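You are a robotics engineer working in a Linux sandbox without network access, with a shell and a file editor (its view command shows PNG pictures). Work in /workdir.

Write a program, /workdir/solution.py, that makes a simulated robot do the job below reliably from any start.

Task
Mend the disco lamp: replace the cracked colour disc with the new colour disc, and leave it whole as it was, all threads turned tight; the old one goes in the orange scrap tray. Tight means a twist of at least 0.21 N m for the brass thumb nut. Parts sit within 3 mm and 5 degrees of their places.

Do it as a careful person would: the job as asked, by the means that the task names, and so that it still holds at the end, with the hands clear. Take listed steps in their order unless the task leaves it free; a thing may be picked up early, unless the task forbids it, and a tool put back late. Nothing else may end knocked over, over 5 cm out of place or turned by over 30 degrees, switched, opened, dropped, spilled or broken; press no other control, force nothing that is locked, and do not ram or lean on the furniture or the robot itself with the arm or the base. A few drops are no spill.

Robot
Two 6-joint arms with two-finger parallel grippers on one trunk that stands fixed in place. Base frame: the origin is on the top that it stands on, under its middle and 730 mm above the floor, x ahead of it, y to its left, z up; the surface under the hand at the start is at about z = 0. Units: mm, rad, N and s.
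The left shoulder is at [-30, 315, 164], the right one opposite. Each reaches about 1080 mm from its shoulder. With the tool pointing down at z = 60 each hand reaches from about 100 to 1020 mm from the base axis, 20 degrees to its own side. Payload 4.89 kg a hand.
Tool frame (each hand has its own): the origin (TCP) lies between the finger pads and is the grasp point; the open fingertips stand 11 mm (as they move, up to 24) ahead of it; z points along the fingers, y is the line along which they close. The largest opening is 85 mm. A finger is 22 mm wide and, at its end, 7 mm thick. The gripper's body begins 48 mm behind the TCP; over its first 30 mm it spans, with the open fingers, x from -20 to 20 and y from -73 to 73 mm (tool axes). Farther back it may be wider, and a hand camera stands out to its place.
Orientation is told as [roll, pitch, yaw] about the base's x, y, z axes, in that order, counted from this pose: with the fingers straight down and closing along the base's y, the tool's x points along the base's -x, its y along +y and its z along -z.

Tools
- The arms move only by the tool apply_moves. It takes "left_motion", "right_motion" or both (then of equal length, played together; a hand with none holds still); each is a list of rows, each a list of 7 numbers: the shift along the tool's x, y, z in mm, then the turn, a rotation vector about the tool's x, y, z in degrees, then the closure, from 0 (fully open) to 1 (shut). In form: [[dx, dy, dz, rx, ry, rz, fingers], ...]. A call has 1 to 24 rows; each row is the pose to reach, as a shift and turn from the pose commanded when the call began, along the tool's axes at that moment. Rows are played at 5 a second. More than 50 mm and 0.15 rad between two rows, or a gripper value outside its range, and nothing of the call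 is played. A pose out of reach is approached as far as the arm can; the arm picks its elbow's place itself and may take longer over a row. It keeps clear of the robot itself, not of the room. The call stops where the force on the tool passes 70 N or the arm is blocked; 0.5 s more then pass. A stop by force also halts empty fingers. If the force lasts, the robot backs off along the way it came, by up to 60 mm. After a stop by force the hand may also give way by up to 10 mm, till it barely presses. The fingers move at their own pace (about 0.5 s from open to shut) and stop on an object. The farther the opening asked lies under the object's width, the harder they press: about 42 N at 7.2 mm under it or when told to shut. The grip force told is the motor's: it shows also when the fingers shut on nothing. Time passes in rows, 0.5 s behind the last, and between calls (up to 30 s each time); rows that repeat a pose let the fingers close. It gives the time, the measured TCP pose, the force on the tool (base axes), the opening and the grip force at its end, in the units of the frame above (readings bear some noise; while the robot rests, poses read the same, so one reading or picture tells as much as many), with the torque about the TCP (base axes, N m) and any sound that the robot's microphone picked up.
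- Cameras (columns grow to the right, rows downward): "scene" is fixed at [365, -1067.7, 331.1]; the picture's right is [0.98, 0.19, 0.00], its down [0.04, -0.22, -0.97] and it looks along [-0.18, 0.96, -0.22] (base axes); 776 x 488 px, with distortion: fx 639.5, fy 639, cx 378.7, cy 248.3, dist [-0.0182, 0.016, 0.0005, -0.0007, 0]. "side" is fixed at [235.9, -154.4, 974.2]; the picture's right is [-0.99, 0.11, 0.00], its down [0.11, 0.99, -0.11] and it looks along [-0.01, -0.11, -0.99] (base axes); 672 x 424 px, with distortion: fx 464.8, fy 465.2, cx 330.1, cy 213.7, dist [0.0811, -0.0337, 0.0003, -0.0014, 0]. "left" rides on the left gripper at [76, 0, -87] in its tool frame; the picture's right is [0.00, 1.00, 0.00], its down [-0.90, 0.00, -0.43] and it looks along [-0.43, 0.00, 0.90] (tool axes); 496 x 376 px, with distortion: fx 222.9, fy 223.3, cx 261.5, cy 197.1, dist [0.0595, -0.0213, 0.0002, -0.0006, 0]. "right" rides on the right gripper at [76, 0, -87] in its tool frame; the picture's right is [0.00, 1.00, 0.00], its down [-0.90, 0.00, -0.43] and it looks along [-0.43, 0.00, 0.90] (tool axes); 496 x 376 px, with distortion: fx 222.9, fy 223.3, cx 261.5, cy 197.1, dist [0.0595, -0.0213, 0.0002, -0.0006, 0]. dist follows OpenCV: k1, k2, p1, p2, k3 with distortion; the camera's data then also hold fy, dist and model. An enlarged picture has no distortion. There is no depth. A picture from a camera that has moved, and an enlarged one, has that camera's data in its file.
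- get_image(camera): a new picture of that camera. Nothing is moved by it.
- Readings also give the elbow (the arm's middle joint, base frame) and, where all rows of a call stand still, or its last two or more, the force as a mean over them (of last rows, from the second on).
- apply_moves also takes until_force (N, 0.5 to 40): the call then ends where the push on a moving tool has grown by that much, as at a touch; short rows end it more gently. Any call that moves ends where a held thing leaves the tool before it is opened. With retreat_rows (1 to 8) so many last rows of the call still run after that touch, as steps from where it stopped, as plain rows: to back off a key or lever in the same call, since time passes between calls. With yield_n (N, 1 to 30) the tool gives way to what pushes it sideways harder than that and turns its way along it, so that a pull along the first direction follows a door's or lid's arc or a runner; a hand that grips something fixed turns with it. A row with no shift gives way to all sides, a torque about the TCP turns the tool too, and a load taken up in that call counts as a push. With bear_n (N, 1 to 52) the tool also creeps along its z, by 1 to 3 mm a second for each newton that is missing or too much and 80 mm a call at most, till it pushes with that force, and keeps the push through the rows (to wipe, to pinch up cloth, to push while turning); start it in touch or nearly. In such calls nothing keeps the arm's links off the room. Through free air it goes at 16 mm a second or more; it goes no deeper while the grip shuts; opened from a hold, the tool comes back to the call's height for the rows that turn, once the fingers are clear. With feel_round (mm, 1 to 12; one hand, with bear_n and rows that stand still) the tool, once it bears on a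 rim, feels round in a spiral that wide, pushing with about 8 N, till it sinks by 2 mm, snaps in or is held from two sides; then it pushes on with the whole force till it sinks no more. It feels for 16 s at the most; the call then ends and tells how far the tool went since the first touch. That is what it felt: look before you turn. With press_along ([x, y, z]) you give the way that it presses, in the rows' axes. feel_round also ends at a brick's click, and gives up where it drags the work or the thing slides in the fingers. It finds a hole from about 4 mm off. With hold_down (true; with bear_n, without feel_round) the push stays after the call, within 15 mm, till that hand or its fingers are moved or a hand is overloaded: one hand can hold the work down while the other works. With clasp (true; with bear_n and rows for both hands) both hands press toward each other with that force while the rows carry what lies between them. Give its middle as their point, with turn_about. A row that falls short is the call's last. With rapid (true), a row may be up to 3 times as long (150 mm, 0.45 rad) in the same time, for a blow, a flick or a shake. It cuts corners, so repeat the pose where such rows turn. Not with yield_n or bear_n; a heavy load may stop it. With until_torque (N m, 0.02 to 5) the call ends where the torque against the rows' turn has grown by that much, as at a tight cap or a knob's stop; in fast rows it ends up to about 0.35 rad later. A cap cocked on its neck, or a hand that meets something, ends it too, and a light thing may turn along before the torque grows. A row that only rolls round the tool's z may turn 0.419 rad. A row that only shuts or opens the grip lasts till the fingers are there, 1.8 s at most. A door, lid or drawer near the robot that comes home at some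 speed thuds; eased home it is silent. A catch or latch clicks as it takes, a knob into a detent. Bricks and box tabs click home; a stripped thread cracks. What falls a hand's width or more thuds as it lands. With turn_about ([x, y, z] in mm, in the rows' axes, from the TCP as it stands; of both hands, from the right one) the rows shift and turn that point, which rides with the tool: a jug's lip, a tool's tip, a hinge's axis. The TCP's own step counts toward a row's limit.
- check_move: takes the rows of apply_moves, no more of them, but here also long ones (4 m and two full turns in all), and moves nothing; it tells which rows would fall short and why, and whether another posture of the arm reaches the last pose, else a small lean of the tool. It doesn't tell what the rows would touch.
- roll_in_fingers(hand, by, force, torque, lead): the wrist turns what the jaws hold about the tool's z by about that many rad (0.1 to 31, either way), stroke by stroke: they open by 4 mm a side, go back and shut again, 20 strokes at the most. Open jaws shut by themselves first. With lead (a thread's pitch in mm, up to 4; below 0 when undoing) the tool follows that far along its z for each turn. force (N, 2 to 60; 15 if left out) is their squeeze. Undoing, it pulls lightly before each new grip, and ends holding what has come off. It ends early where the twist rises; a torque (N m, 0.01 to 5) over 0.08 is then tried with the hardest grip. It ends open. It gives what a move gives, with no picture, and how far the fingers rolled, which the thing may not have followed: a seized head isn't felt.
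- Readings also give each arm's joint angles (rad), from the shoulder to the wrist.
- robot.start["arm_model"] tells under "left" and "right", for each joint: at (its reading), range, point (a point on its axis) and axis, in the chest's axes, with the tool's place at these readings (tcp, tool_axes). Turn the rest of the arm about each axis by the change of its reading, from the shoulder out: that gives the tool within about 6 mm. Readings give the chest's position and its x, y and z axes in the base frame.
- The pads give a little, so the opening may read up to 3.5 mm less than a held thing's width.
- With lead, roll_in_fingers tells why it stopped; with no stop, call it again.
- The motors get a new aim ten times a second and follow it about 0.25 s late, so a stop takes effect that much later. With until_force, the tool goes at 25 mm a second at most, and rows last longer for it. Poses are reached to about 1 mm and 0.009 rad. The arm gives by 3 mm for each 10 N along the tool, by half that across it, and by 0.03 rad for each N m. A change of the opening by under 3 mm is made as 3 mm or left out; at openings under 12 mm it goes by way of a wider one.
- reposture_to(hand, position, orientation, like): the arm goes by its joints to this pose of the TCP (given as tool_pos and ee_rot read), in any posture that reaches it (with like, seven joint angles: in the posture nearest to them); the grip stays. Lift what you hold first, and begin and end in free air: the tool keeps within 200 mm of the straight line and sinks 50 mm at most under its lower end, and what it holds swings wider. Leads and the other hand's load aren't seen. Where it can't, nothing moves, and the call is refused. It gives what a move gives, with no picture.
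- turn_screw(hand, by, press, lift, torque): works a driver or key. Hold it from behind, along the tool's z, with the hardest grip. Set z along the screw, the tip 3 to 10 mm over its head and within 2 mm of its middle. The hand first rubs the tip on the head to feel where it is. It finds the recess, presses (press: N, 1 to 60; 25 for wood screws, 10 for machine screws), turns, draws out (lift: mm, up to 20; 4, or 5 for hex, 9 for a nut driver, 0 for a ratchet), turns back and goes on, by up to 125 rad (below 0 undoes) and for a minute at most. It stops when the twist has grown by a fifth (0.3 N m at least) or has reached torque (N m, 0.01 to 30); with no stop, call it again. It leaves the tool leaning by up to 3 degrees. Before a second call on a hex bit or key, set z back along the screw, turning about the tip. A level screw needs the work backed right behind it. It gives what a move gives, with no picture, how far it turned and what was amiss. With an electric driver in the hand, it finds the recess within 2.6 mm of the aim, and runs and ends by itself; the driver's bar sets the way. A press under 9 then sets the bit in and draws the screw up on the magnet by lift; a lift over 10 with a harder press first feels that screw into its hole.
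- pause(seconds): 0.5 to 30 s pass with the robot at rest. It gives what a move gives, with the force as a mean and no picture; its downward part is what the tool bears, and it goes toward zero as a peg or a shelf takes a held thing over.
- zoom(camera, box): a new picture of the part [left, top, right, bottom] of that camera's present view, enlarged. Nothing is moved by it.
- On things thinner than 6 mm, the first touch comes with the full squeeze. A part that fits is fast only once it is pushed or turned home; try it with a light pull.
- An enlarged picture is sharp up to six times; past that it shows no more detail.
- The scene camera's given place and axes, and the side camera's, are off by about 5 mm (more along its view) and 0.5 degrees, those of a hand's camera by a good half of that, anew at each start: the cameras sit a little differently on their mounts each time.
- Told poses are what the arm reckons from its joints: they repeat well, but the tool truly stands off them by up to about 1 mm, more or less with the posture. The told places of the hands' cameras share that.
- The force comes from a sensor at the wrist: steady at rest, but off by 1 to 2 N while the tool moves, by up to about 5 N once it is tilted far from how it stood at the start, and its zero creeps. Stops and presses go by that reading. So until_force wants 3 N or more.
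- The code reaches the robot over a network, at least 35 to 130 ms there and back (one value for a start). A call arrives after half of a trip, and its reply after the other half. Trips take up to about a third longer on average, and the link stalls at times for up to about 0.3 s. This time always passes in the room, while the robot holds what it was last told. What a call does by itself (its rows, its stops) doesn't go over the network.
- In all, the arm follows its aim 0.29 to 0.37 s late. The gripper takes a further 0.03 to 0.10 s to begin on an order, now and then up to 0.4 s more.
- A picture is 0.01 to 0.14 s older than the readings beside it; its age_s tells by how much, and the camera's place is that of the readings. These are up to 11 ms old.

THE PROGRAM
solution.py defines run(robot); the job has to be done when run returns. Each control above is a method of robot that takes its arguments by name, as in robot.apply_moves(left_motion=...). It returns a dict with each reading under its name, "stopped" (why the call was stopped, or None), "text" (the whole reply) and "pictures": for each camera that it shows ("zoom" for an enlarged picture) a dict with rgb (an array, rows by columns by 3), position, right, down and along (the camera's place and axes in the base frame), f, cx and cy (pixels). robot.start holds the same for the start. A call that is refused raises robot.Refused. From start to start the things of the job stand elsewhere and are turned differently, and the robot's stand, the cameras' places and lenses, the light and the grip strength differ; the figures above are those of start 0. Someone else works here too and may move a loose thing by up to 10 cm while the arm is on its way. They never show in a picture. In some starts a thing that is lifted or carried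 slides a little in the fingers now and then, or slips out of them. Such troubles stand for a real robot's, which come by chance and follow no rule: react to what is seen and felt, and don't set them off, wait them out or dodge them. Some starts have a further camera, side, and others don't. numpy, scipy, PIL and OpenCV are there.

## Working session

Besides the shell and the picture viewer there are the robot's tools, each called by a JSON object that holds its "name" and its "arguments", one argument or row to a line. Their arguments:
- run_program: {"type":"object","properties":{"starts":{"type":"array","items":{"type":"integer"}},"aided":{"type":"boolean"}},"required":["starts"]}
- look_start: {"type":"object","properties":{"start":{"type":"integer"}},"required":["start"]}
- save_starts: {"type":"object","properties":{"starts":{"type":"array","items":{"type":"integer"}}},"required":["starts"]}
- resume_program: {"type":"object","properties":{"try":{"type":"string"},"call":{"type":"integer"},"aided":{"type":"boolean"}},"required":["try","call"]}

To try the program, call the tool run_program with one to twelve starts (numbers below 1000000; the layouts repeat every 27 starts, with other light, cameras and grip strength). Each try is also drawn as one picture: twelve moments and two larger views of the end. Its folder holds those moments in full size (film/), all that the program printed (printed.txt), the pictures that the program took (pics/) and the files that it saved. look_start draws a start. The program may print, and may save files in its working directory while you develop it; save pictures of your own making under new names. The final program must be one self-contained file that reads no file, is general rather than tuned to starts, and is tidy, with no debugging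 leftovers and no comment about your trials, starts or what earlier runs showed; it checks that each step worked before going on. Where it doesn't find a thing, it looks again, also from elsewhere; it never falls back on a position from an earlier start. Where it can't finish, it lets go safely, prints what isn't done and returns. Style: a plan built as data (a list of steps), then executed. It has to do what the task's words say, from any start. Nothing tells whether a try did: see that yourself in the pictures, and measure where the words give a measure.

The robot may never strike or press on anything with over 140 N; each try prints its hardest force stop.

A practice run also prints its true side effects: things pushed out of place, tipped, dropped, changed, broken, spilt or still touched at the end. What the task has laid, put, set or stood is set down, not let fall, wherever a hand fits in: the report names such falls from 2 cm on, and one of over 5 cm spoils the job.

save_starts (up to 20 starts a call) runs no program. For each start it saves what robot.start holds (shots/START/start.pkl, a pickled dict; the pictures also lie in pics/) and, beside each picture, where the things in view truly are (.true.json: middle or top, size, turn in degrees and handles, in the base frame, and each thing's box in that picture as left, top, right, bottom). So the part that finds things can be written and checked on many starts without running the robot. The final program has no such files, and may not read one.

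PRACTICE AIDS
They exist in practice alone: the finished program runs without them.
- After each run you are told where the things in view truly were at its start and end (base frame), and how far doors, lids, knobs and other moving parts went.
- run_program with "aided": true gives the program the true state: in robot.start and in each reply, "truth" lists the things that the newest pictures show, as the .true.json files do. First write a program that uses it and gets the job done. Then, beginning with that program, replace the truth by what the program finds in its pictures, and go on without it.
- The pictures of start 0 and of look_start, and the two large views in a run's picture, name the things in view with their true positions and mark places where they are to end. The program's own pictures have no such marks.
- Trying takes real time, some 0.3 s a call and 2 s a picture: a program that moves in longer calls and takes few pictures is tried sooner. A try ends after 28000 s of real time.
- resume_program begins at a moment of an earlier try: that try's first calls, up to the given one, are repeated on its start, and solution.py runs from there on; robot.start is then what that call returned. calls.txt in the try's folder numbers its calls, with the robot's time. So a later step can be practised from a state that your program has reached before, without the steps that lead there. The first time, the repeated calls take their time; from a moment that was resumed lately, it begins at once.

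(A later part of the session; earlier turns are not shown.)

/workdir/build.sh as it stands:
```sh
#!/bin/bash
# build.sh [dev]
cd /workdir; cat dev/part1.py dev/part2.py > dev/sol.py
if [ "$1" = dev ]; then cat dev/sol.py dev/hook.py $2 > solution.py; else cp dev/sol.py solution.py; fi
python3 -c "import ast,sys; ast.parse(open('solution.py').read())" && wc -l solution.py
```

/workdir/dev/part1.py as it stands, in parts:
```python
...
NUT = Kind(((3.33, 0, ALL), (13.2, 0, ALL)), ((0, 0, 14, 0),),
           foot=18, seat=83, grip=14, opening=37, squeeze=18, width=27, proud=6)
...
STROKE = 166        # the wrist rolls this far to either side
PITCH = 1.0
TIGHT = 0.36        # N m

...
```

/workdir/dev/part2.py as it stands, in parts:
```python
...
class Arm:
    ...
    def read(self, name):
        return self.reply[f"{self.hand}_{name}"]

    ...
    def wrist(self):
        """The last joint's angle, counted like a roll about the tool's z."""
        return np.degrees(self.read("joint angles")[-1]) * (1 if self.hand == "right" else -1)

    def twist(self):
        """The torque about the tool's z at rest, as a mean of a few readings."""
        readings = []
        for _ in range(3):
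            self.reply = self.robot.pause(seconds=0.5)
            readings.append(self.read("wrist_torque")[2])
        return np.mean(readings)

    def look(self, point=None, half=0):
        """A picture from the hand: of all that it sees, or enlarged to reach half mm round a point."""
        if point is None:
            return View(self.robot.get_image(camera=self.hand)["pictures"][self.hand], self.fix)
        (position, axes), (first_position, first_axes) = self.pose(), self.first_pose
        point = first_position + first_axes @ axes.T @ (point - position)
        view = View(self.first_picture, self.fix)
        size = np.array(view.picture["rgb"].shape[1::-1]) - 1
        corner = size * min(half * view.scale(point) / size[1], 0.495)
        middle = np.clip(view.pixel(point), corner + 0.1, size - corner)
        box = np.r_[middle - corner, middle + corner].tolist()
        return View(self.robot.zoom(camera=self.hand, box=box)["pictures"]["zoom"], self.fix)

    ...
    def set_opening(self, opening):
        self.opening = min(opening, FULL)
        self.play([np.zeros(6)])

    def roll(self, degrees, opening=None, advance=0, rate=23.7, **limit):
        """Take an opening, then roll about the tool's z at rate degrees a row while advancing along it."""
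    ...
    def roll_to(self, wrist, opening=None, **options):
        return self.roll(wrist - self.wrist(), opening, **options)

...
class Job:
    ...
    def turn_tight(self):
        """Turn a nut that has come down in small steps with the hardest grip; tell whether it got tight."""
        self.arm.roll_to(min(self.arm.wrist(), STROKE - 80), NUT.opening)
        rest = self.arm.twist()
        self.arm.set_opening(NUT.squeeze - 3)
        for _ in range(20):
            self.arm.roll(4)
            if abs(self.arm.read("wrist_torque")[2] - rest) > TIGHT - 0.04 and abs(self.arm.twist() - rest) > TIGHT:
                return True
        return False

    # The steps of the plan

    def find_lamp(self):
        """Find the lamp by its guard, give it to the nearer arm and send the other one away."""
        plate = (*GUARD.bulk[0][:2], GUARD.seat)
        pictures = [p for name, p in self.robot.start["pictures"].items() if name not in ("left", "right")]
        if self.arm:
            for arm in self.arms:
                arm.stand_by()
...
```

```bash
cd /workdir && grep XX runs/015_start34/printed.txt | cut -c1-100 | head -36; grep -n "" runs/012_start1/printed.txt | grep -i "tight\|torq" | head -20 | cut -c1-200
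```

```text
XX start [0.01, 0.0, -0.01, -0.01] {'yaw': -90.0, 'foot_top_z': [65.0, 83.0]}
XX undo 0 -3.0 28.0 [-0.05, -0.02, -0.02] {'yaw': -87.0, 'foot_top_z': [65.0, 83.0]}
XX undo 1 -5.8 28.0 [-0.09, -0.04, -0.03] {'yaw': -84.0, 'foot_top_z': [65.0, 83.0]}
XX undo 2 -8.9 28.0 [-0.06, -0.03, -0.03] {'yaw': -81.0, 'foot_top_z': [65.0, 83.0]}
XX undo 3 -12.0 28.0 [-0.06, -0.03, -0.02] {'yaw': -78.0, 'foot_top_z': [65.0, 83.0]}
XX undo 4 -14.8 28.0 [-0.04, -0.02, -0.02] {'yaw': -75.0, 'foot_top_z': [65.0, 83.0]}
XX undo 5 -17.9 28.0 [-0.06, -0.03, -0.02] {'yaw': -72.0, 'foot_top_z': [65.0, 83.0]}
XX undo 6 -20.9 28.0 [-0.08, -0.02, -0.03] {'yaw': -69.0, 'foot_top_z': [65.0, 83.0]}
XX undo 7 -23.7 28.0 [-0.06, -0.02, -0.03] {'yaw': -66.0, 'foot_top_z': [65.0, 83.0]}
XX undo 8 -27.0 28.0 [-0.06, -0.03, -0.03] {'yaw': -63.0, 'foot_top_z': [65.0, 83.0]}
XX undo 9 -29.7 28.0 [-0.05, -0.04, -0.03] {'yaw': -60.0, 'foot_top_z': [65.0, 83.0]}
XX undo 10 -32.8 28.0 [-0.06, -0.03, -0.03] {'yaw': -57.0, 'foot_top_z': [65.0, 83.0]}
XX undo 11 -35.9 28.0 [-0.06, -0.01, -0.02] {'yaw': -54.0, 'foot_top_z': [65.0, 83.0]}
XX do 0 -33.1 28.0 [0.07, 0.04, 0.03, 0.03, 0.02] {'yaw': -57.0, 'foot_top_z': [65.0, 83.0]}
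XX do 1 -30.3 28.0 [0.05, 0.02, 0.02, 0.01, 0.01] {'yaw': -60.0, 'foot_top_z': [65.0, 83.0]}
XX do 2 -27.0 28.0 [0.04, 0.02, 0.02, 0.02, 0.01] {'yaw': -63.0, 'foot_top_z': [65.0, 83.0]}
XX do 3 -24.3 28.0 [0.07, 0.03, 0.02, 0.02, 0.02] {'yaw': -66.0, 'foot_top_z': [65.0, 83.0]}
XX do 4 -21.0 28.0 [0.04, 0.03, 0.02, 0.01, 0.01] {'yaw': -69.0, 'foot_top_z': [65.0, 83.0]}
XX do 5 -18.0 28.0 [0.06, 0.03, 0.03, 0.03, 0.02] {'yaw': -72.0, 'foot_top_z': [65.0, 83.0]}
XX do 6 -15.2 28.0 [0.05, 0.03, 0.03, 0.03, 0.01] {'yaw': -75.0, 'foot_top_z': [65.0, 83.0]}
XX do 7 -12.1 28.0 [0.08, 0.03, 0.02, 0.02, 0.02] {'yaw': -78.0, 'foot_top_z': [65.0, 83.0]}
XX do 8 -9.3 28.0 [0.08, 0.03, 0.02, 0.02, 0.02] {'yaw': -81.0, 'foot_top_z': [65.0, 83.0]}
XX do 9 -6.1 28.0 [0.07, 0.02, 0.02, 0.03, 0.02] {'yaw': -84.0, 'foot_top_z': [65.0, 83.0]}
XX do 10 -3.3 28.0 [0.06, 0.03, 0.03, 0.01, 0.02] {'yaw': -87.0, 'foot_top_z': [65.0, 83.0]}
XX do 11 -0.2 28.0 [0.07, 0.02, 0.01, 0.01, 0.01] {'yaw': -90.0, 'foot_top_z': [65.0, 83.0]}
XX do 12 2.6 28.0 [0.06, 0.03, 0.03, 0.03, 0.03] {'yaw': -93.0, 'foot_top_z': [65.0, 83.0]}
XX do 13 5.7 28.0 [0.07, 0.04, 0.03, 0.02, 0.02] {'yaw': -96.0, 'foot_top_z': [65.0, 83.0]}
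XX do 14 8.6 28.0 [0.09, 0.05, 0.01, 0.0, 0.02] {'yaw': -99.0, 'foot_top_z': [65.0, 83.0]}
XX do 15 11.6 28.0 [0.08, 0.04, 0.04, 0.04, 0.02] {'yaw': -101.0, 'foot_top_z': [65.0, 83.0]}
XX do 16 14.8 28.0 [0.08, 0.03, 0.03, 0.02, 0.02] {'yaw': -104.0, 'foot_top_z': [65.0, 83.0]}
XX do 17 17.7 28.0 [0.08, 0.05, 0.04, 0.04, 0.04] {'yaw': -107.0, 'foot_top_z': [65.0, 83.0]}
XX open [0.0, -0.01, -0.01, -0.01] {'yaw': -107.0, 'foot_top_z': [65.0, 83.0]}
XX undo 0 15.0 28.0 [-0.1, -0.05, -0.03] {'yaw': -104.0, 'foot_top_z': [65.0, 83.0]}
XX undo 1 12.2 28.0 [-0.09, -0.04, -0.05] {'yaw': -102.0, 'foot_top_z': [65.0, 83.0]}
XX undo 2 9.2 28.0 [-0.07, -0.04, -0.03] {'yaw': -99.0, 'foot_top_z': [65.0, 83.0]}
XX undo 3 6.0 28.0 [-0.08, -0.04, -0.04] {'yaw': -95.0, 'foot_top_z': [65.0, 83.0]}
174:roll n 192 t 422.8 p [ 310.9 -310.2   97.3] e [0. 0. 0.] rot [  0.1  -0.2 -45.6] F [-0.5, -0.4, 0.8] T [-0.02, -0.06, -0.08] w 25.9 g 18.8 ['stopped in row 6 (right hand): the torque grew by the a
180:tight n 196 t 426.9 p [ 310.9 -310.    97.2] e [ 0.   0.2 -0.1] rot [ 0.1 -0.2 12.4] F [0.3, -0.4, 0.3] T [0.02, 0.05, 0.07] w 27.8 g 34.8 
184:tight n 198 t 428.0 p [ 310.9 -310.    97.2] e [ 0.   0.2 -0.1] rot [ 0.2 -0.2  9.8] F [0.2, -0.3, 0.4] T [-0.11, -0.03, 0.08] w 27.8 g 34.2 
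188:tight n 200 t 429.1 p [ 310.9 -310.    97.2] e [ 0.   0.2 -0.1] rot [ 0.1 -0.1  7.7] F [0.3, -0.8, 0.7] T [0.11, 0.08, 0.06] w 27.8 g 35.1 
192:tight n 202 t 430.2 p [ 310.9 -310.    97.2] e [ 0.   0.2 -0.1] rot [ 0.1 -0.1  5.2] F [0.0, -0.1, 0.4] T [-0.1, -0.05, 0.1] w 27.8 g 34.6 
196:tight n 204 t 431.3 p [ 310.9 -310.    97.2] e [ 0.   0.2 -0.1] rot [ 0.1 -0.1  2.5] F [-0.1, 0.1, 0.3] T [-0.11, -0.04, 0.15] w 27.8 g 35.0 
200:tight n 206 t 432.4 p [ 310.9 -310.    97.2] e [ 0.   0.2 -0.1] rot [ 0.1 -0.1  0. ] F [0.0, 0.0, -0.2] T [-0.07, 0.0, 0.11] w 27.8 g 35.2 
204:tight n 208 t 433.5 p [ 310.9 -310.    97.2] e [ 0.   0.2 -0.1] rot [ 0.1 -0.1 -2.5] F [0.0, 0.0, 0.0] T [-0.03, 0.0, 0.08] w 27.4 g 35.0 
208:tight n 210 t 434.6 p [ 310.9 -310.    97.2] e [ 0.   0.2 -0.1] rot [ 0.1 -0.1 -4.9] F [0.0, -0.3, 0.2] T [-0.02, -0.01, 0.05] w 27.4 g 35.1 
212:tight n 212 t 435.8 p [ 310.9 -310.1   97.2] e [ 0.   0.1 -0.1] rot [ 0.1 -0.1 -7.6] F [0.2, -0.5, -0.1] T [0.05, 0.03, 0.0] w 26.6 g 34.9 
216:tight n 214 t 436.9 p [ 310.9 -310.1   97.2] e [ 0.   0.1 -0.1] rot [  0.1  -0.1 -10.3] F [-0.4, -0.1, 0.0] T [-0.01, -0.05, -0.07] w 26.3 g 34.6 
220:tight n 216 t 438.0 p [ 310.9 -310.1   97.2] e [ 0.   0.1 -0.1] rot [  0.1  -0.1 -12.2] F [0.0, -0.4, 0.2] T [0.0, -0.01, 0.14] w 25.9 g 34.8 
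224:tight n 218 t 439.1 p [ 310.9 -310.1   97.2] e [ 0.   0.1 -0.1] rot [  0.1  -0.1 -14.7] F [-0.2, -0.4, 0.1] T [0.03, 0.0, 0.15] w 25.9 g 34.5 
228:tight n 220 t 440.2 p [ 310.9 -310.1   97.2] e [ 0.   0.1 -0.1] rot [  0.1  -0.1 -17.2] F [0.3, -0.3, 0.3] T [-0.01, 0.09, 0.14] w 25.9 g 34.1 
232:tight n 222 t 441.3 p [ 310.9 -310.1   97.2] e [ 0.   0.1 -0.1] rot [  0.1  -0.1 -19.6] F [-0.3, -0.5, 0.0] T [0.01, -0.02, 0.22] w 25.9 g 33.9 
272:right_wrist_torque: [-0.06, -0.06, -0.01]
284:rif n 250 t 546.9 p [ 214.1 -213.7   97.2] e [-0.4 -0.2  0.1] rot [ -0.2  -0.1 -51.1] F [0.2, 0.1, -0.2] T [-0.02, 0.03, -0.01] w 42.5 g 0.1 ['fingers rolled: 1.396', 'strokes: 3', 'stopped: the t
291:right_wrist_torque: [-0.02, 0.03, -0.01]
300:stopped: the twist at the wrist rose to the torque asked for
```

```bash
cd /workdir && grep "tighten" runs/014_start34/printed.txt | awk '$1>436' | sed 's/\[[^]]*\] \[ *-*0\. *-*0\./ /' | cut -c1-100 | awk '{printf "%s|", $0; if (NR%1==0) print ""}' | sed 's/tighten.turn_tight//; s/F \[[^]]*\]//' | paste - - - | cut -c1-200
```

```text
== tighten left nut call 274 fix [-0.36  0.67  0.12  0.04  0.03  0.01] lamp (array([252.39,  81.08])|	== tighten right nut call 395 fix [-0.36  0.67  0.12  0.04  0.03  0.01] lamp (array([251.84,  81.7
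438 790s    -86.]  T 0.1 w 25.9|	439 791s    -90.]  T 0.13 w 25.9|	440 792s    -94.]  T 0.14 w 25.9|
441 793s    -98.]  T 0.11 w 25.9|	442 796s tighten   118.]  T -0.01 w 35.3|	443 797s tighten   118.]  T 0.04 w 26.2 stopped in row 3 (left hand): the torque g|
444 798s    118.]  T 0.0 w 36.8|	448 803s    118.]  T 0.09 w 26.2|	449 804s    114.]  T 0.12 w 26.2|
450 804s    110.]  T 0.12 w 26.2|	451 805s    106.]  T 0.14 w 26.2|	452 806s    102.]  T 0.23 w 26.2|
453 807s    98.]  T 0.23 w 26.2|	454 808s    94.]  T 0.27 w 26.2|	455 809s    90.]  T 0.31 w 26.2|
456 810s    86.]  T 0.41 w 26.2|	460 814s    83.]  T 0.52 w 26.2|	464 818s    79.]  T 0.61 w 26.2|
468 822s    75.]  T 0.65 w 26.2|	472 826s    70.]  T 0.56 w 27.3|	476 831s    67.]  T 0.49 w 27.3|
480 835s    62.]  T 0.42 w 27.6|	484 839s    58.]  T 0.36 w 28.0|	488 843s    54.]  T 0.31 w 28.0|
489 844s    50.]  T 0.23 w 28.0|	490 845s    46.]  T 0.18 w 27.6|	491 846s    42.]  T 0.08 w 27.3|
492 847s    38.]  T -0.01 w 26.9|	493 848s tighten   118.]  T -0.01 w 34.6|	494 850s tighten   119.]  T 0.06 w 26.2 stopped in row 1 (left hand): the torque g|
495 851s    119.]  T 0.0 w 37.4|	499 855s    119.]  T 0.12 w 25.9|	500 856s    116.]  T 0.69 w 26.9|
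504 860s    111.]  T 0.59 w 27.3|	508 865s    107.]  T 0.52 w 27.6|	512 869s    103.]  T 0.45 w 27.6|
516 873s    99.]  T 0.37 w 28.0|	520 877s    95.]  T 0.31 w 28.0|	521 878s    91.]  T 0.2 w 28.0|
522 879s    87.]  T 0.13 w 27.6|	523 880s    83.]  T 0.05 w 27.3|	524 881s    78.]  T -0.06 w 26.9|
525 882s    74.]  T 0.08 w 25.9|	526 882s    72.]  T 0.5 w 25.9|	530 886s    67.]  T 0.66 w 26.9|
534 891s tighten   66.]  T -0.02 w 36.8|	535 892s tighten   66.]  T -0.02 w 36.8|	536 894s tighten   -47.]  T -0.02 w 36.8|
538 898s tighten/approach/travel   61.]  T 0.01 w 36.8|		
```

```bash
cd /workdir && python3 - <<'E'
s=open('dev/part2.py').read()
a=s.index('    def twist(self):'); b=s.index('    def look(self')
s=s[:a]+s[b:]
a=s.index('        self.arm.roll_to(min(self.arm.wrist(), STROKE - 80)'); b=s.index('    # The steps of the plan')
s=s[:a]+'''        self.arm.roll_to(min(self.arm.wrist(), STROKE - 120), NUT.opening)
        rest = self.arm.read("wrist_torque")[2]
        self.arm.set_opening(NUT.squeeze - 3)
        for _ in range(30):
            self.arm.roll(4)
            if self.arm.read("wrist_torque")[2] - rest > TIGHT:
                return True
        return False

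'''+s[b:]
open('dev/part2.py','w').write(s)
s=open('dev/part1.py').read()
s=s.replace("TIGHT = 0.36        # N m","TIGHT = 0.38        # twist (N m) to which the nuts are turned, safely over the 0.21 asked")
open('dev/part1.py','w').write(s)
E
./build.sh dev
```

```text
1001 solution.py
```

{"name": "run_program", "arguments": {
  "starts": [30,40,43,35,36,37,38,28,29,31,32,33],
  "aided": true
}}

```text
start 30: the program ran to its end; ended at 799 s after 414 calls; force stops 0; side effects: none; picture: runs/016_start30/film.png
truly, at the start (base frame, mm): new colour disc middle [114.0, -157.0, 22.0], turned 95.0 degrees; prism dome middle [262.0, -262.0, 85.0], turned -45.0 degrees; purple dome guard middle [262.0, -262.0, 100.0], turned -45.0 degrees; red spindle cap middle [262.0, -262.0, 89.0], turned -45.0 degrees; brass thumb nut middle [214.0, -214.0, 74.0], turned -45.0 degrees; brass thumb nut middle [310.0, -310.0, 74.0], turned -45.0 degrees; cracked colour disc middle [262.0, -262.0, 71.0], turned -45.0 degrees; disco scrap top [407.0, -414.0, 13.0], turned -45.0 degrees; disco lamp leaflet middle [477.0, -6.0, 133.0], turned -55.0 degrees; orange scrap tray middle [407.0, -414.0, 20.0], turned -45.0 degrees; disco lamp board middle [297.0, -226.0, 15.0], turned -45.0 degrees; disco lamp housing middle [262.0, -262.0, 50.0], turned -45.0 degrees
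truly, at the end (base frame, mm): new colour disc middle [262.0, -260.0, 71.0], turned 96.0 degrees; prism dome middle [262.0, -260.0, 85.0], turned -44.0 degrees; purple dome guard middle [262.0, -260.0, 100.0], turned -45.0 degrees; red spindle cap middle [262.0, -260.0, 89.0], turned -44.0 degrees; brass thumb nut middle [214.0, -212.0, 74.0], turned -110.0 degrees; brass thumb nut middle [310.0, -308.0, 74.0], turned -114.0 degrees; cracked colour disc middle [409.0, -417.0, 22.0], turned -45.0 degrees; disco scrap top [407.0, -412.0, 13.0], turned -45.0 degrees; disco lamp housing middle [262.0, -260.0, 50.0], turned -45.0 degrees; disco lamp board middle [298.0, -225.0, 15.0], turned -45.0 degrees; disco lamp leaflet middle [477.0, -6.0, 133.0], turned -55.0 degrees; orange scrap tray middle [407.0, -412.0, 20.0], turned -45.0 degrees
[ 310.8 -308.3   96.8] [ -0.  -0. -74.] F [-2.8 -4.3  3.4] T 0.16 w 25.9
394 766s tighten/turn_tight [ 310.8 -308.4   96.8] [  0.   0. -78.] F [ 3.1 -1.6  0.6] T 0.25 w 25.9
395 767s tighten/turn_tight [ 310.7 -308.4   96.7] [  0.  -0. -82.] F [-0.5 -1.2  1.8] T 0.23 w 25.9
396 768s tighten/turn_tight [ 310.8 -308.3   96.7] [ -0.  -0. -86.] F [ 1.1 -1.7  0.1] T 0.28 w 25.9
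397 769s tighten/turn_tight [ 310.7 -308.3   96.7] [ -0.  -0. -89.] F [-0.9 -4.6  0.3] T 0.35 w 25.9
398 770s tighten/turn_tight [ 310.7 -308.3   96.6] [ -0.  -0. -94.] F [-1.7 -5.1  2.1] T 0.48 w 25.9
399 772s tighten [ 310.7 -308.3   96.6] [ -0.  -0. -94.] F [ 0.2 -1.   0.2] T -0.02 w 37.1
400 773s tighten [ 310.2 -308.   157. ] [  0.  -0. -94.] F [ 0.  -0.2  0.1] T -0.02 w 37.1
401 775s tighten [ 310.6 -307.9  156.8] [ 0.  0. -5.] F [ 0.  -0.2 -0.2] T 0.0 w 37.1
403 779s tighten/approach/travel [ 310.  -307.7  156.6] [  0.   0. 105.] F [-0.2 -0.6 -0.1] T -0.02 w 37.1
     404 rings3.33x1 [ 310.04 -307.49   83.  ] d [-0.18  0.08  0.  ] ax [0. 0.] q1.00 [true brass thumb nut [310.0, -308.0] z[65.0, 83.0] tilt 0]
== scrap cracked disc call 404 fix [ 4.12 -1.69 -3.86  0.33 -0.4  -0.23] lamp (array([ 262.05, -259.57]), -44.9)
405 784s scrap/survey/travel [ 331.4 -188.6  330.2] [ 0.  0. 45.] F [-0.2 -0.7  0.5] T -0.02 w 37.1
     406 block lamp [ 262.05 -259.57   54.  ] -44.9 c0.69
     406 block orange [ 409.05 -415.57   22.  ] 50.0 c0.62
408 788s find/approach/travel [ 409.5 -417.3  103.6] [ 0.  0. 45.] F [ 0.4 -0.9  0.7] T 0.0 w 30.1
     409 rings3.4x1 [ 409.29 -416.91   31.  ] d [0.05 0.66 0.  ] ax [0. 0.] q0.78 [true cracked colour disc [409.0, -417.0] z[13.0, 31.0] tilt 0]
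     409 rings3.4x95 [ 409.24 -416.95   31.12] d [-0.01  0.63  0.12] ax [-0.1  0. ] q0.79 
== inspect call 409 fix [ 4.12 -1.69 -3.86  0.33 -0.4  -0.23] lamp (array([ 262.05, -259.57]), -44.9)
410 796s inspect/measure_lamp/travel [ 325.4 -195.6  150.3] [ 0. -0. 45.] F [ 0.  -0.9  0.3] T -0.01 w 30.4
     411 rings3.33x1 [ 310.08 -307.04   83.  ] d [0.04 0.45 0.  ] ax [0. 0.] q0.90 [true brass thumb nut [310.0, -308.0] z[65.0, 83.0] tilt 0]
     412 rings3.33x1 [ 214.01 -211.13   83.  ] d [0.12 0.44 0.  ] ax [0. 0.] q0.98 [true brass thumb nut [214.0, -212.0] z[65.0, 83.0] tilt 0]
413 799s inspect/survey/travel [ 331.7 -188.5  329.8] [ 0. -0. 45.] F [ 0.4 -0.8 -0.1] T -0.02 w 30.4
     414 block lamp [ 264.04 -261.08   54.  ] -45.0 c0.68
     414 block orange [ 406.04 -415.08   22.  ] 50.0 c0.63
The lamp is mended.

start 40: the program ran to its end; ended at 764 s after 414 calls; force stops 0; side effects: none; picture: runs/016_start40/film.png
truly, at the start (base frame, mm): new colour disc middle [115.0, -155.0, 22.0], turned 135.0 degrees; prism dome middle [262.0, -262.0, 85.0], turned -45.0 degrees; purple dome guard middle [262.0, -262.0, 100.0], turned -45.0 degrees; red spindle cap middle [262.0, -262.0, 89.0], turned -45.0 degrees; brass thumb nut middle [214.0, -214.0, 74.0], turned -45.0 degrees; brass thumb nut middle [310.0, -310.0, 74.0], turned -45.0 degrees; cracked colour disc middle [262.0, -262.0, 71.0], turned -45.0 degrees; disco scrap top [407.0, -414.0, 13.0], turned -45.0 degrees; disco lamp leaflet middle [459.0, -11.0, 133.0], turned -38.0 degrees; orange scrap tray middle [407.0, -414.0, 20.0], turned -45.0 degrees; disco lamp housing middle [262.0, -262.0, 50.0], turned -45.0 degrees; disco lamp board middle [297.0, -226.0, 15.0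], turned -45.0 degrees
truly, at the end (base frame, mm): new colour disc middle [261.0, -262.0, 71.0], turned 134.0 degrees; prism dome middle [261.0, -263.0, 85.0], turned -51.0 degrees; purple dome guard middle [261.0, -263.0, 100.0], turned -45.0 degrees; red spindle cap middle [260.0, -263.0, 89.0], turned -62.0 degrees; brass thumb nut middle [213.0, -214.0, 74.0], turned -125.0 degrees; brass thumb nut middle [308.0, -311.0, 74.0], turned -96.0 degrees; cracked colour disc middle [406.0, -417.0, 22.0], turned -54.0 degrees; disco scrap top [407.0, -414.0, 13.0], turned -45.0 degrees; disco lamp housing middle [260.0, -263.0, 50.0], turned -45.0 degrees; disco lamp leaflet middle [459.0, -11.0, 133.0], turned -38.0 degrees; disco lamp board middle [297.0, -226.0, 15.0], turned -45.0 degrees; orange scrap tray middle [407.0, -414.0, 20.0], turned -45.0 degrees
3   96.7] [ -0.   0. -66.] F [-2.2 -0.1  2.8] T 0.17 w 27.3
394 734s tighten/turn_tight [ 308.  -310.3   96.7] [ -0.   0. -70.] F [ 2.  -0.9 -0.4] T 0.22 w 27.3
395 735s tighten/turn_tight [ 308.  -310.3   96.7] [ -0.   0. -74.] F [ 2.9 -1.  -0.5] T 0.24 w 27.3
396 736s tighten/turn_tight [ 308.  -310.3   96.6] [ -0.   0. -78.] F [-1.3 -0.3  1.1] T 0.31 w 27.5
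397 737s tighten/turn_tight [ 308.  -310.3   96.6] [ -0.   0. -82.] F [ 1.2 -0.3  0. ] T 0.35 w 27.5
398 738s tighten/turn_tight [ 308.  -310.4   96.8] [ -0.   0. -85.] F [-0.6 -0.9 -0.2] T 0.44 w 27.5
399 739s tighten [ 308.  -310.4   96.8] [ -0.   0. -86.] F [ 0.   0.2 -0.5] T -0.02 w 37.6
400 740s tighten [ 308.1 -310.2  157.3] [ -0.   0. -86.] F [ 0.  -0.2 -0.2] T -0.02 w 37.6
401 742s tighten [ 308.  -310.2  157.1] [ 0.  0. -6.] F [ 0.3 -0.8 -0.5] T -0.03 w 37.6
403 746s tighten/approach/travel [ 308.  -310.   157.3] [  0.   0. 105.] F [-0.3 -0.2 -0.3] T -0.02 w 37.6
     404 rings3.33x1 [ 307.18 -310.46   83.  ] d [-0.47 -0.29  0.  ] ax [0. 0.] q1.00 [true brass thumb nut [308.0, -311.0] z[65.0, 83.0] tilt 0]
== scrap cracked disc call 404 fix [ 0.4  -1.37  2.57  0.05 -0.04 -0.03] lamp (array([ 259.45, -262.21]), -44.86)
405 750s scrap/survey/travel [ 329.2 -191.7  330.1] [ 0. -0. 45.] F [-0.3 -0.6  0.3] T -0.02 w 37.6
     406 block lamp [ 259.45 -264.21   54.  ] -44.9 c0.61
     406 block orange [ 403.45 -415.21   22.  ] 50.0 c0.63
408 754s find/approach/travel [ 404.4 -416.7  104. ] [ 0.  0. 45.] F [ 0.  -0.4  0. ] T -0.01 w 30.4
     409 rings3.4x1 [ 404.91 -416.58   31.  ] d [ 0.13 -0.07  0.  ] ax [0. 0.] q0.79 [true cracked colour disc [406.0, -417.0] z[13.0, 31.0] tilt 0]
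     409 rings3.4x95 [ 404.84 -416.65   31.12] d [ 0.07 -0.13  0.12] ax [-0.1 -0.2] q0.80 
== inspect call 409 fix [ 0.4  -1.37  2.57  0.05 -0.04 -0.03] lamp (array([ 259.45, -262.21]), -44.86)
410 761s inspect/measure_lamp/travel [ 323.3 -198.3  149.2] [-0.  0. 45.] F [ 0.1 -0.4 -0.4] T -0.02 w 30.4
     411 rings3.33x1 [ 306.94 -310.55   83.  ] d [-0.24 -0.09  0.  ] ax [0. 0.] q0.84 [true brass thumb nut [308.0, -311.0] z[65.0, 83.0] tilt 0]
     412 rings3.33x1 [ 211.31 -214.41   83.  ] d [ 0.06 -0.16  0.  ] ax [0. 0.] q0.99 [true brass thumb nut [213.0, -214.0] z[65.0, 83.0] tilt 0]
413 764s inspect/survey/travel [ 330.3 -191.9  330.1] [ 0. -0. 45.] F [-0.2 -0.9 -0.2] T 0.0 w 30.4
     414 block lamp [ 261.12 -264.48   54.  ] -45.2 c0.63
     414 block orange [ 406.12 -415.48   22.  ] 50.0 c0.63
The lamp is mended.

start 43: the program ran to its end; ended at 765 s after 412 calls; force stops 0; side effects: none; picture: runs/016_start43/film.png
truly, at the start (base frame, mm): new colour disc middle [141.0, -111.0, 22.0], turned 65.0 degrees; prism dome middle [262.0, -262.0, 85.0], turned -45.0 degrees; purple dome guard middle [262.0, -262.0, 100.0], turned -45.0 degrees; red spindle cap middle [262.0, -262.0, 89.0], turned -45.0 degrees; brass thumb nut middle [214.0, -214.0, 74.0], turned -45.0 degrees; brass thumb nut middle [310.0, -310.0, 74.0], turned -45.0 degrees; cracked colour disc middle [262.0, -262.0, 71.0], turned -45.0 degrees; disco scrap top [407.0, -414.0, 13.0], turned -45.0 degrees; disco lamp leaflet middle [457.0, -28.0, 133.0], turned -40.0 degrees; orange scrap tray middle [407.0, -414.0, 20.0], turned -45.0 degrees; disco lamp housing middle [262.0, -262.0, 50.0], turned -45.0 degrees; disco lamp board middle [297.0, -226.0, 15.0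], turned -45.0 degrees
truly, at the end (base frame, mm): new colour disc middle [263.0, -263.0, 71.0], turned 69.0 degrees; prism dome middle [263.0, -262.0, 85.0], turned -44.0 degrees; purple dome guard middle [263.0, -262.0, 100.0], turned -44.0 degrees; red spindle cap middle [263.0, -262.0, 89.0], turned -43.0 degrees; brass thumb nut middle [214.0, -215.0, 74.0], turned 167.0 degrees; brass thumb nut middle [311.0, -310.0, 74.0], turned -66.0 degrees; cracked colour disc middle [410.0, -417.0, 22.0], turned -44.0 degrees; disco scrap top [408.0, -413.0, 13.0], turned -45.0 degrees; disco lamp housing middle [263.0, -262.0, 50.0], turned -44.0 degrees; disco lamp leaflet middle [457.0, -28.0, 133.0], turned -40.0 degrees; disco lamp board middle [299.0, -226.0, 15.0], turned -45.0 degrees; orange scrap tray middle [408.0, -413.0, 20.0], turned -45.0 degrees
s tighten/turn_tight [ 311.9 -309.8   96.7] [  0.   0. 151.] F [ 0.3 -0.2  0.2] T 0.0 w 37.1
392 735s tighten/turn_tight [ 311.9 -309.8   96.8] [  0.   0. 151.] F [ 1.2 -0.2  0.1] T 0.01 w 25.8
393 736s tighten/turn_tight [ 311.9 -309.8   96.8] [  0.   0. 148.] F [ 0.5 -0.8  0. ] T 0.28 w 25.8
394 736s tighten/turn_tight [ 311.9 -309.8   96.8] [  0.   0. 144.] F [-0.7 -1.3  1. ] T 0.28 w 25.8
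395 738s tighten/turn_tight [ 311.9 -309.8   96.8] [  0.   0. 140.] F [-1.3 -1.1  2. ] T 0.32 w 25.8
396 738s tighten/turn_tight [ 311.9 -309.8   96.8] [  0.   0. 136.] F [ 0.2 -1.1  0. ] T 0.45 w 25.8
397 739s tighten [ 311.9 -309.8   96.7] [  0.   0. 135.] F [-0.1 -0.3  0.1] T 0.01 w 37.1
398 741s tighten [ 311.5 -309.6  157.4] [  0.   0. 135.] F [ 0.  -0.1 -0.4] T 0.0 w 37.1
399 743s tighten [ 311.4 -309.7  157.2] [-0.  0. -6.] F [0.2 0.  0. ] T 0.0 w 37.1
401 747s tighten/approach/travel [ 311.6 -309.4  157.6] [  0.   0. 106.] F [0.2 0.1 0. ] T 0.0 w 37.1
     402 rings3.33x1 [ 312.3  -310.13   83.  ] d [ 0.23 -0.39  0.  ] ax [0. 0.] q0.99 [true brass thumb nut [311.0, -310.0] z[65.0, 83.0] tilt 0]
== scrap cracked disc call 402 fix [1.39 2.82 3.2  0.21 0.03 0.  ] lamp (array([ 263.39, -262.26]), -44.28)
403 751s scrap/survey/travel [ 332.4 -190.8  330.2] [-0.  0. 46.] F [-0.2 -0.4  0.1] T 0.02 w 37.1
     404 block lamp [ 265.39 -264.26   54.  ] -44.3 c0.72
     404 block orange [ 410.39 -415.26   22.  ] 50.0 c0.63
406 755s find/approach/travel [ 410.2 -417.2  102.8] [ 0.  0. 45.] F [ 0.2 -0.2  0.4] T 0.05 w 29.9
     407 rings3.4x1 [ 411.22 -417.2    31.  ] d [0.76 0.21 0.  ] ax [0. 0.] q0.81 [true cracked colour disc [410.0, -417.0] z[13.0, 31.0] tilt 0]
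     407 rings3.4x95 [ 411.1  -417.28   31.28] d [0.65 0.13 0.28] ax [-0.2  0. ] q0.82 
== inspect call 407 fix [1.39 2.82 3.2  0.21 0.03 0.  ] lamp (array([ 263.39, -262.26]), -44.28)
408 762s inspect/measure_lamp/travel [ 326.5 -197.7  149.9] [ 0.  0. 45.] F [ 0.6 -0.6 -0.1] T 0.02 w 29.9
     409 rings3.33x1 [ 312.14 -309.88   83.  ] d [-0.16  0.25  0.  ] ax [0. 0.] q0.86 [true brass thumb nut [311.0, -310.0] z[65.0, 83.0] tilt 0]
     410 rings3.33x1 [ 215.1  -214.95   83.  ] d [ 0.39 -0.16  0.  ] ax [0. 0.] q0.95 [true brass thumb nut [214.0, -215.0] z[65.0, 83.0] tilt 0]
411 764s inspect/survey/travel [ 334.1 -190.3  329.8] [ 0.  0. 45.] F [-0.2 -0.4  0.2] T 0.02 w 29.9
     412 block lamp [ 265.62 -264.41   54.  ] -44.4 c0.66
     412 block orange [ 410.62 -415.41   22.  ] 50.0 c0.63
The lamp is mended.

start 35: the program ran to its end; ended at 748 s after 413 calls; force stops 0; side effects: none; picture: runs/016_start35/film.png
truly, at the start (base frame, mm): new colour disc middle [200.0, 274.0, 18.0], turned -170.0 degrees; prism dome middle [250.0, 80.0, 85.0], turned -90.0 degrees; purple dome guard middle [250.0, 80.0, 100.0], turned -90.0 degrees; red spindle cap middle [250.0, 80.0, 89.0], turned -90.0 degrees; brass thumb nut middle [250.0, 148.0, 74.0], turned -90.0 degrees; brass thumb nut middle [250.0, 12.0, 74.0], turned -90.0 degrees; cracked colour disc middle [250.0, 80.0, 71.0], turned -90.0 degrees; disco scrap top [245.0, -130.0, 13.0], turned -90.0 degrees; disco lamp leaflet middle [586.0, 190.0, 133.0], turned -80.0 degrees
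truly, at the end (base frame, mm): new colour disc middle [248.0, 80.0, 71.0], turned -139.0 degrees; prism dome middle [249.0, 80.0, 85.0], turned -89.0 degrees; purple dome guard middle [248.0, 79.0, 100.0], turned -90.0 degrees; red spindle cap middle [248.0, 80.0, 89.0], turned -89.0 degrees; brass thumb nut middle [248.0, 148.0, 74.0], turned -150.0 degrees; brass thumb nut middle [248.0, 12.0, 74.0], turned -158.0 degrees; cracked colour disc middle [244.0, -134.0, 22.0], turned -90.0 degrees; disco scrap top [245.0, -131.0, 13.0], turned -90.0 degrees; disco lamp housing middle [248.0, 80.0, 50.0], turned -90.0 degrees; disco lamp board middle [300.0, 79.0, 15.0], turned -90.0 degrees; disco lamp leaflet middle [586.0, 190.0, 133.0], turned -80.0 degrees; orange scrap tray middle [245.0, -131.0, 20.0], turned -90.0 degrees
 25.8
392 717s tighten/turn_tight [247.6  12.3  97.5] [  -0.   -0. -117.] F [-0.5  1.4  2.1] T 0.15 w 25.8
393 718s tighten/turn_tight [247.6  12.4  97.5] [  -0.   -0. -121.] F [-0.2  0.3  0. ] T 0.18 w 25.8
394 719s tighten/turn_tight [247.6  12.4  97.5] [  -0.   -0. -125.] F [-0.7 -0.1  0.9] T 0.24 w 25.8
395 720s tighten/turn_tight [247.5  12.4  97.5] [   0.   -0. -128.] F [-0.4  0.1  0.5] T 0.32 w 25.8
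396 721s tighten/turn_tight [247.6  12.4  97.5] [  -0.   -0. -132.] F [-0.7  0.4  0.9] T 0.35 w 25.8
397 722s tighten/turn_tight [247.6  12.5  97.5] [  -0.   -0. -136.] F [-0.6 -0.2  0.6] T 0.42 w 25.8
398 723s tighten [247.6  12.5  97.4] [  -0.   -0. -137.] F [-0.1  0.2  0.3] T -0.03 w 37.2
399 724s tighten [247.7  12.4 158. ] [   0.   -0. -137.] F [-0.4  0.3  0.4] T -0.02 w 37.2
400 726s tighten [247.7  12.4 158. ] [  0.   0. -48.] F [-0.5  0.1  0.3] T -0.04 w 37.2
402 730s tighten/approach/travel [246.8  12.3 156.5] [ 0. -0. 61.] F [0.1 0.2 0.8] T -0.02 w 37.2
     403 rings3.33x1 [246.57  12.16  83.  ] d [-0.34 -0.24  0.  ] ax [0. 0.] q1.00 [true brass thumb nut [248.0, 12.0] z[65.0, 83.0] tilt 0]
== scrap cracked disc call 403 fix [ 0.61 -1.85  0.25 -0.01 -0.02 -0.01] lamp (array([246.25,  80.4 ]), -89.45)
404 734s scrap/survey/travel [346.3  82.  330.3] [-0.  0.  1.] F [-0.4 -0.4  0.3] T 0.0 w 37.2
     405 block lamp [246.25  78.4   54.  ] -89.4 c0.72
     405 block orange [ 243.25 -132.6    22.  ] 0.0 c0.69
407 739s find/approach/travel [ 242.9 -132.6  102.5] [0. 0. 0.] F [-0.3  0.   0.6] T -0.01 w 30.0
     408 rings3.4x1 [ 242.81 -132.6    31.  ] d [-0.05  0.04  0.  ] ax [0. 0.] q0.79 [true cracked colour disc [244.0, -134.0] z[13.0, 31.0] tilt 0]
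     408 rings3.4x95 [ 242.53 -132.6    31.5 ] d [-0.33  0.03  0.5 ] ax [-0.2 -0.1] q0.80 
== inspect call 408 fix [ 0.61 -1.85  0.25 -0.01 -0.02 -0.01] lamp (array([246.25,  80.4 ]), -89.45)
409 745s inspect/measure_lamp/travel [336.3  81.3 149.8] [ 0. -0.  0.] F [-0.3  0.   0.4] T -0.01 w 30.0
     410 rings3.33x1 [246.53  12.41  83.  ] d [-0.04  0.24  0.  ] ax [0. 0.] q0.86 [true brass thumb nut [248.0, 12.0] z[65.0, 83.0] tilt 0]
     411 rings3.33x1 [245.45 147.85  83.  ] d [-0.15 -0.54  0.  ] ax [0. 0.] q0.98 [true brass thumb nut [248.0, 148.0] z[65.0, 83.0] tilt 0]
412 748s inspect/survey/travel [346.2  81.7 329.9] [ 0. -0.  0.] F [-0.8  0.1  0.3] T -0.02 w 30.0
     413 block lamp [245.99  78.13  54.  ] -89.5 c0.65
     413 block orange [ 242.99 -132.87   22.  ] 0.0 c0.69
The lamp is mended.

start 36: the program ran to its end; ended at 776 s after 406 calls; force stops 0; side effects: none; picture: runs/016_start36/film.png
truly, at the start (base frame, mm): new colour disc middle [103.0, -174.0, 18.0], turned -173.0 degrees; prism dome middle [262.0, -262.0, 85.0], turned -45.0 degrees; purple dome guard middle [262.0, -262.0, 100.0], turned -45.0 degrees; red spindle cap middle [262.0, -262.0, 89.0], turned -45.0 degrees; brass thumb nut middle [214.0, -214.0, 74.0], turned -45.0 degrees; brass thumb nut middle [310.0, -310.0, 74.0], turned -45.0 degrees; cracked colour disc middle [262.0, -262.0, 71.0], turned -45.0 degrees; disco scrap top [407.0, -414.0, 13.0], turned -45.0 degrees; disco lamp leaflet middle [470.0, -6.0, 133.0], turned -45.0 degrees; disco lamp housing middle [262.0, -262.0, 50.0], turned -45.0 degrees; orange scrap tray middle [407.0, -414.0, 20.0], turned -45.0 degrees; disco lamp board middle [297.0, -226.0, 15.0], turned -45.0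 degrees
truly, at the end (base frame, mm): new colour disc middle [264.0, -263.0, 71.0], turned -172.0 degrees; prism dome middle [264.0, -263.0, 85.0], turned -46.0 degrees; purple dome guard middle [263.0, -264.0, 100.0], turned -45.0 degrees; red spindle cap middle [264.0, -263.0, 89.0], turned -67.0 degrees; brass thumb nut middle [216.0, -215.0, 74.0], turned -119.0 degrees; brass thumb nut middle [312.0, -311.0, 74.0], turned -128.0 degrees; cracked colour disc middle [410.0, -418.0, 22.0], turned -45.0 degrees; disco scrap top [409.0, -414.0, 13.0], turned -45.0 degrees; disco lamp housing middle [264.0, -263.0, 50.0], turned -45.0 degrees; disco lamp board middle [299.0, -227.0, 15.0], turned -45.0 degrees; disco lamp leaflet middle [470.0, -6.0, 133.0], turned -45.0 degrees; orange scrap tray middle [409.0, -414.0, 20.0], turned -45.0 degrees
in row 3 (right hand): the torque grew by the amount asked; th
386 745s tighten/turn_tight [ 311.7 -311.5   97.4] [  0.   0. 159.] F [-0.3  0.6  0.1] T -0.01 w 36.8
387 746s tighten/turn_tight [ 311.7 -311.5   97.5] [  0.   0. 159.] F [0.  0.5 0.2] T 0.09 w 27.6
388 747s tighten/turn_tight [ 311.7 -311.5   97.5] [  0.   0. 156.] F [-0.8 -0.3  0.4] T 0.18 w 27.6
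389 748s tighten/turn_tight [ 311.7 -311.4   97.5] [  0.   0. 152.] F [-1.  -0.2  0.6] T 0.35 w 27.6
390 749s tighten/turn_tight [ 311.7 -311.4   97.5] [  0.   0. 148.] F [-0.8 -0.4  0. ] T 0.43 w 27.6
391 750s tighten [ 311.7 -311.3   97.4] [  0.   0. 147.] F [-0.6 -0.1 -0.2] T 0.01 w 36.8
392 751s tighten [ 311.6 -311.5  156.8] [  0.   0. 147.] F [-0.6  0.6 -0.8] T -0.01 w 36.8
393 753s tighten [ 311.2 -311.6  156.7] [-0. -0. -6.] F [-0.9  0.6 -0.1] T -0.02 w 36.8
395 758s tighten/approach/travel [ 312.  -311.1  156.8] [  0.  -0. 105.] F [-0.4  0.6 -0.6] T -0.01 w 36.8
     396 rings3.33x1 [ 312.79 -312.13   83.  ] d [ 0.65 -1.32  0.  ] ax [0. 0.] q0.89 [true brass thumb nut [312.0, -311.0] z[65.0, 83.0] tilt 0]
== scrap cracked disc call 396 fix [-1.13  0.78 -2.4  -0.04  0.13  0.08] lamp (array([ 263.97, -262.81]), -44.9)
397 762s scrap/survey/travel [ 334.  -191.5  330.1] [ 0.  0. 45.] F [-0.5 -0.4  0.4] T -0.02 w 36.8
     398 block lamp [ 265.97 -264.81   54.  ] -44.9 c0.72
     398 block orange [ 410.97 -415.81   22.  ] 50.0 c0.63
400 766s find/approach/travel [ 410.4 -416.9  102.9] [ 0.  0. 45.] F [-0.5  0.6  0.1] T -0.01 w 30.0
     401 rings3.4x1 [ 411.23 -418.39   31.  ] d [ 1.38 -0.53  0.  ] ax [0. 0.] q0.79 [true cracked colour disc [410.0, -418.0] z[13.0, 31.0] tilt 0]
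     401 rings3.4x95 [ 411.02 -418.58   31.57] d [ 1.17 -0.72  0.57] ax [-0.1 -0. ] q0.79 
== inspect call 401 fix [-1.13  0.78 -2.4  -0.04  0.13  0.08] lamp (array([ 263.97, -262.81]), -44.9)
402 773s inspect/measure_lamp/travel [ 327.5 -199.   149.8] [-0.  0. 45.] F [-0.8  0.4  0.2] T -0.01 w 30.0
     403 rings3.33x1 [ 312.72 -312.06   83.  ] d [-0.07  0.07  0.  ] ax [0. 0.] q0.84 [true brass thumb nut [312.0, -311.0] z[65.0, 83.0] tilt 0]
     404 rings3.33x1 [ 216.73 -215.65   83.  ] d [ 0.93 -0.84  0.  ] ax [0. 0.] q0.98 [true brass thumb nut [216.0, -215.0] z[65.0, 83.0] tilt 0]
405 776s inspect/survey/travel [ 335.6 -193.7  329.6] [ 0.  0. 45.] F [-0.9  0.7  0. ] T -0.01 w 30.0
     406 block lamp [ 266.72 -265.86   54.  ] -45.1 c0.70
     406 block orange [ 408.72 -416.86   22.  ] 50.0 c0.63
The lamp is mended.

start 37: the program ran to its end; ended at 801 s after 424 calls; force stops 0; side effects: none; picture: runs/016_start37/film.png
truly, at the start (base frame, mm): new colour disc middle [201.0, 241.0, 18.0], turned -24.0 degrees; prism dome middle [250.0, 80.0, 85.0], turned -90.0 degrees; purple dome guard middle [250.0, 80.0, 100.0], turned -90.0 degrees; red spindle cap middle [250.0, 80.0, 89.0], turned -90.0 degrees; brass thumb nut middle [250.0, 148.0, 74.0], turned -90.0 degrees; brass thumb nut middle [250.0, 12.0, 74.0], turned -90.0 degrees; cracked colour disc middle [250.0, 80.0, 71.0], turned -90.0 degrees; disco scrap top [245.0, -130.0, 13.0], turned -90.0 degrees; disco lamp leaflet middle [601.0, 111.0, 133.0], turned -84.0 degrees; disco lamp board middle [300.0, 80.0, 15.0], turned -90.0 degrees; disco lamp housing middle [250.0, 80.0, 50.0], turned -90.0 degrees; orange scrap tray middle [245.0, -130.0, 20.0], turned -90.0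 degrees
truly, at the end (base frame, mm): new colour disc middle [250.0, 80.0, 71.0], turned -24.0 degrees; prism dome middle [250.0, 80.0, 85.0], turned -90.0 degrees; purple dome guard middle [249.0, 80.0, 100.0], turned -90.0 degrees; red spindle cap middle [249.0, 80.0, 89.0], turned -111.0 degrees; brass thumb nut middle [249.0, 148.0, 74.0], turned -160.0 degrees; brass thumb nut middle [249.0, 12.0, 74.0], turned -157.0 degrees; cracked colour disc middle [245.0, -133.0, 22.0], turned -90.0 degrees; disco scrap top [245.0, -130.0, 13.0], turned -90.0 degrees; disco lamp housing middle [249.0, 80.0, 50.0], turned -90.0 degrees; disco lamp board middle [300.0, 80.0, 15.0], turned -90.0 degrees; disco lamp leaflet middle [601.0, 111.0, 133.0], turned -84.0 degrees; orange scrap tray middle [245.0, -130.0, 20.0], turned -90.0 degrees
.  -0. 114.] F [-0.1 -1.   0.6] T 0.07 w 27.3
403 769s tighten/turn_tight [249.3  12.3  97.6] [ -0.  -0. 110.] F [-0.5 -0.6  0.9] T 0.0 w 26.7
404 770s tighten/turn_tight [249.3  12.3  97.6] [ -0.  -0. 106.] F [ 0.1 -0.4  1.1] T -0.04 w 26.1
405 771s tighten/turn_tight [249.3  12.3  97.6] [ -0.  -0. 102.] F [-0.1 -0.7  0.3] T 0.25 w 26.1
406 772s tighten/turn_tight [249.3  12.4  97.6] [-0. -0. 98.] F [-0.7  0.   1.1] T 0.28 w 26.1
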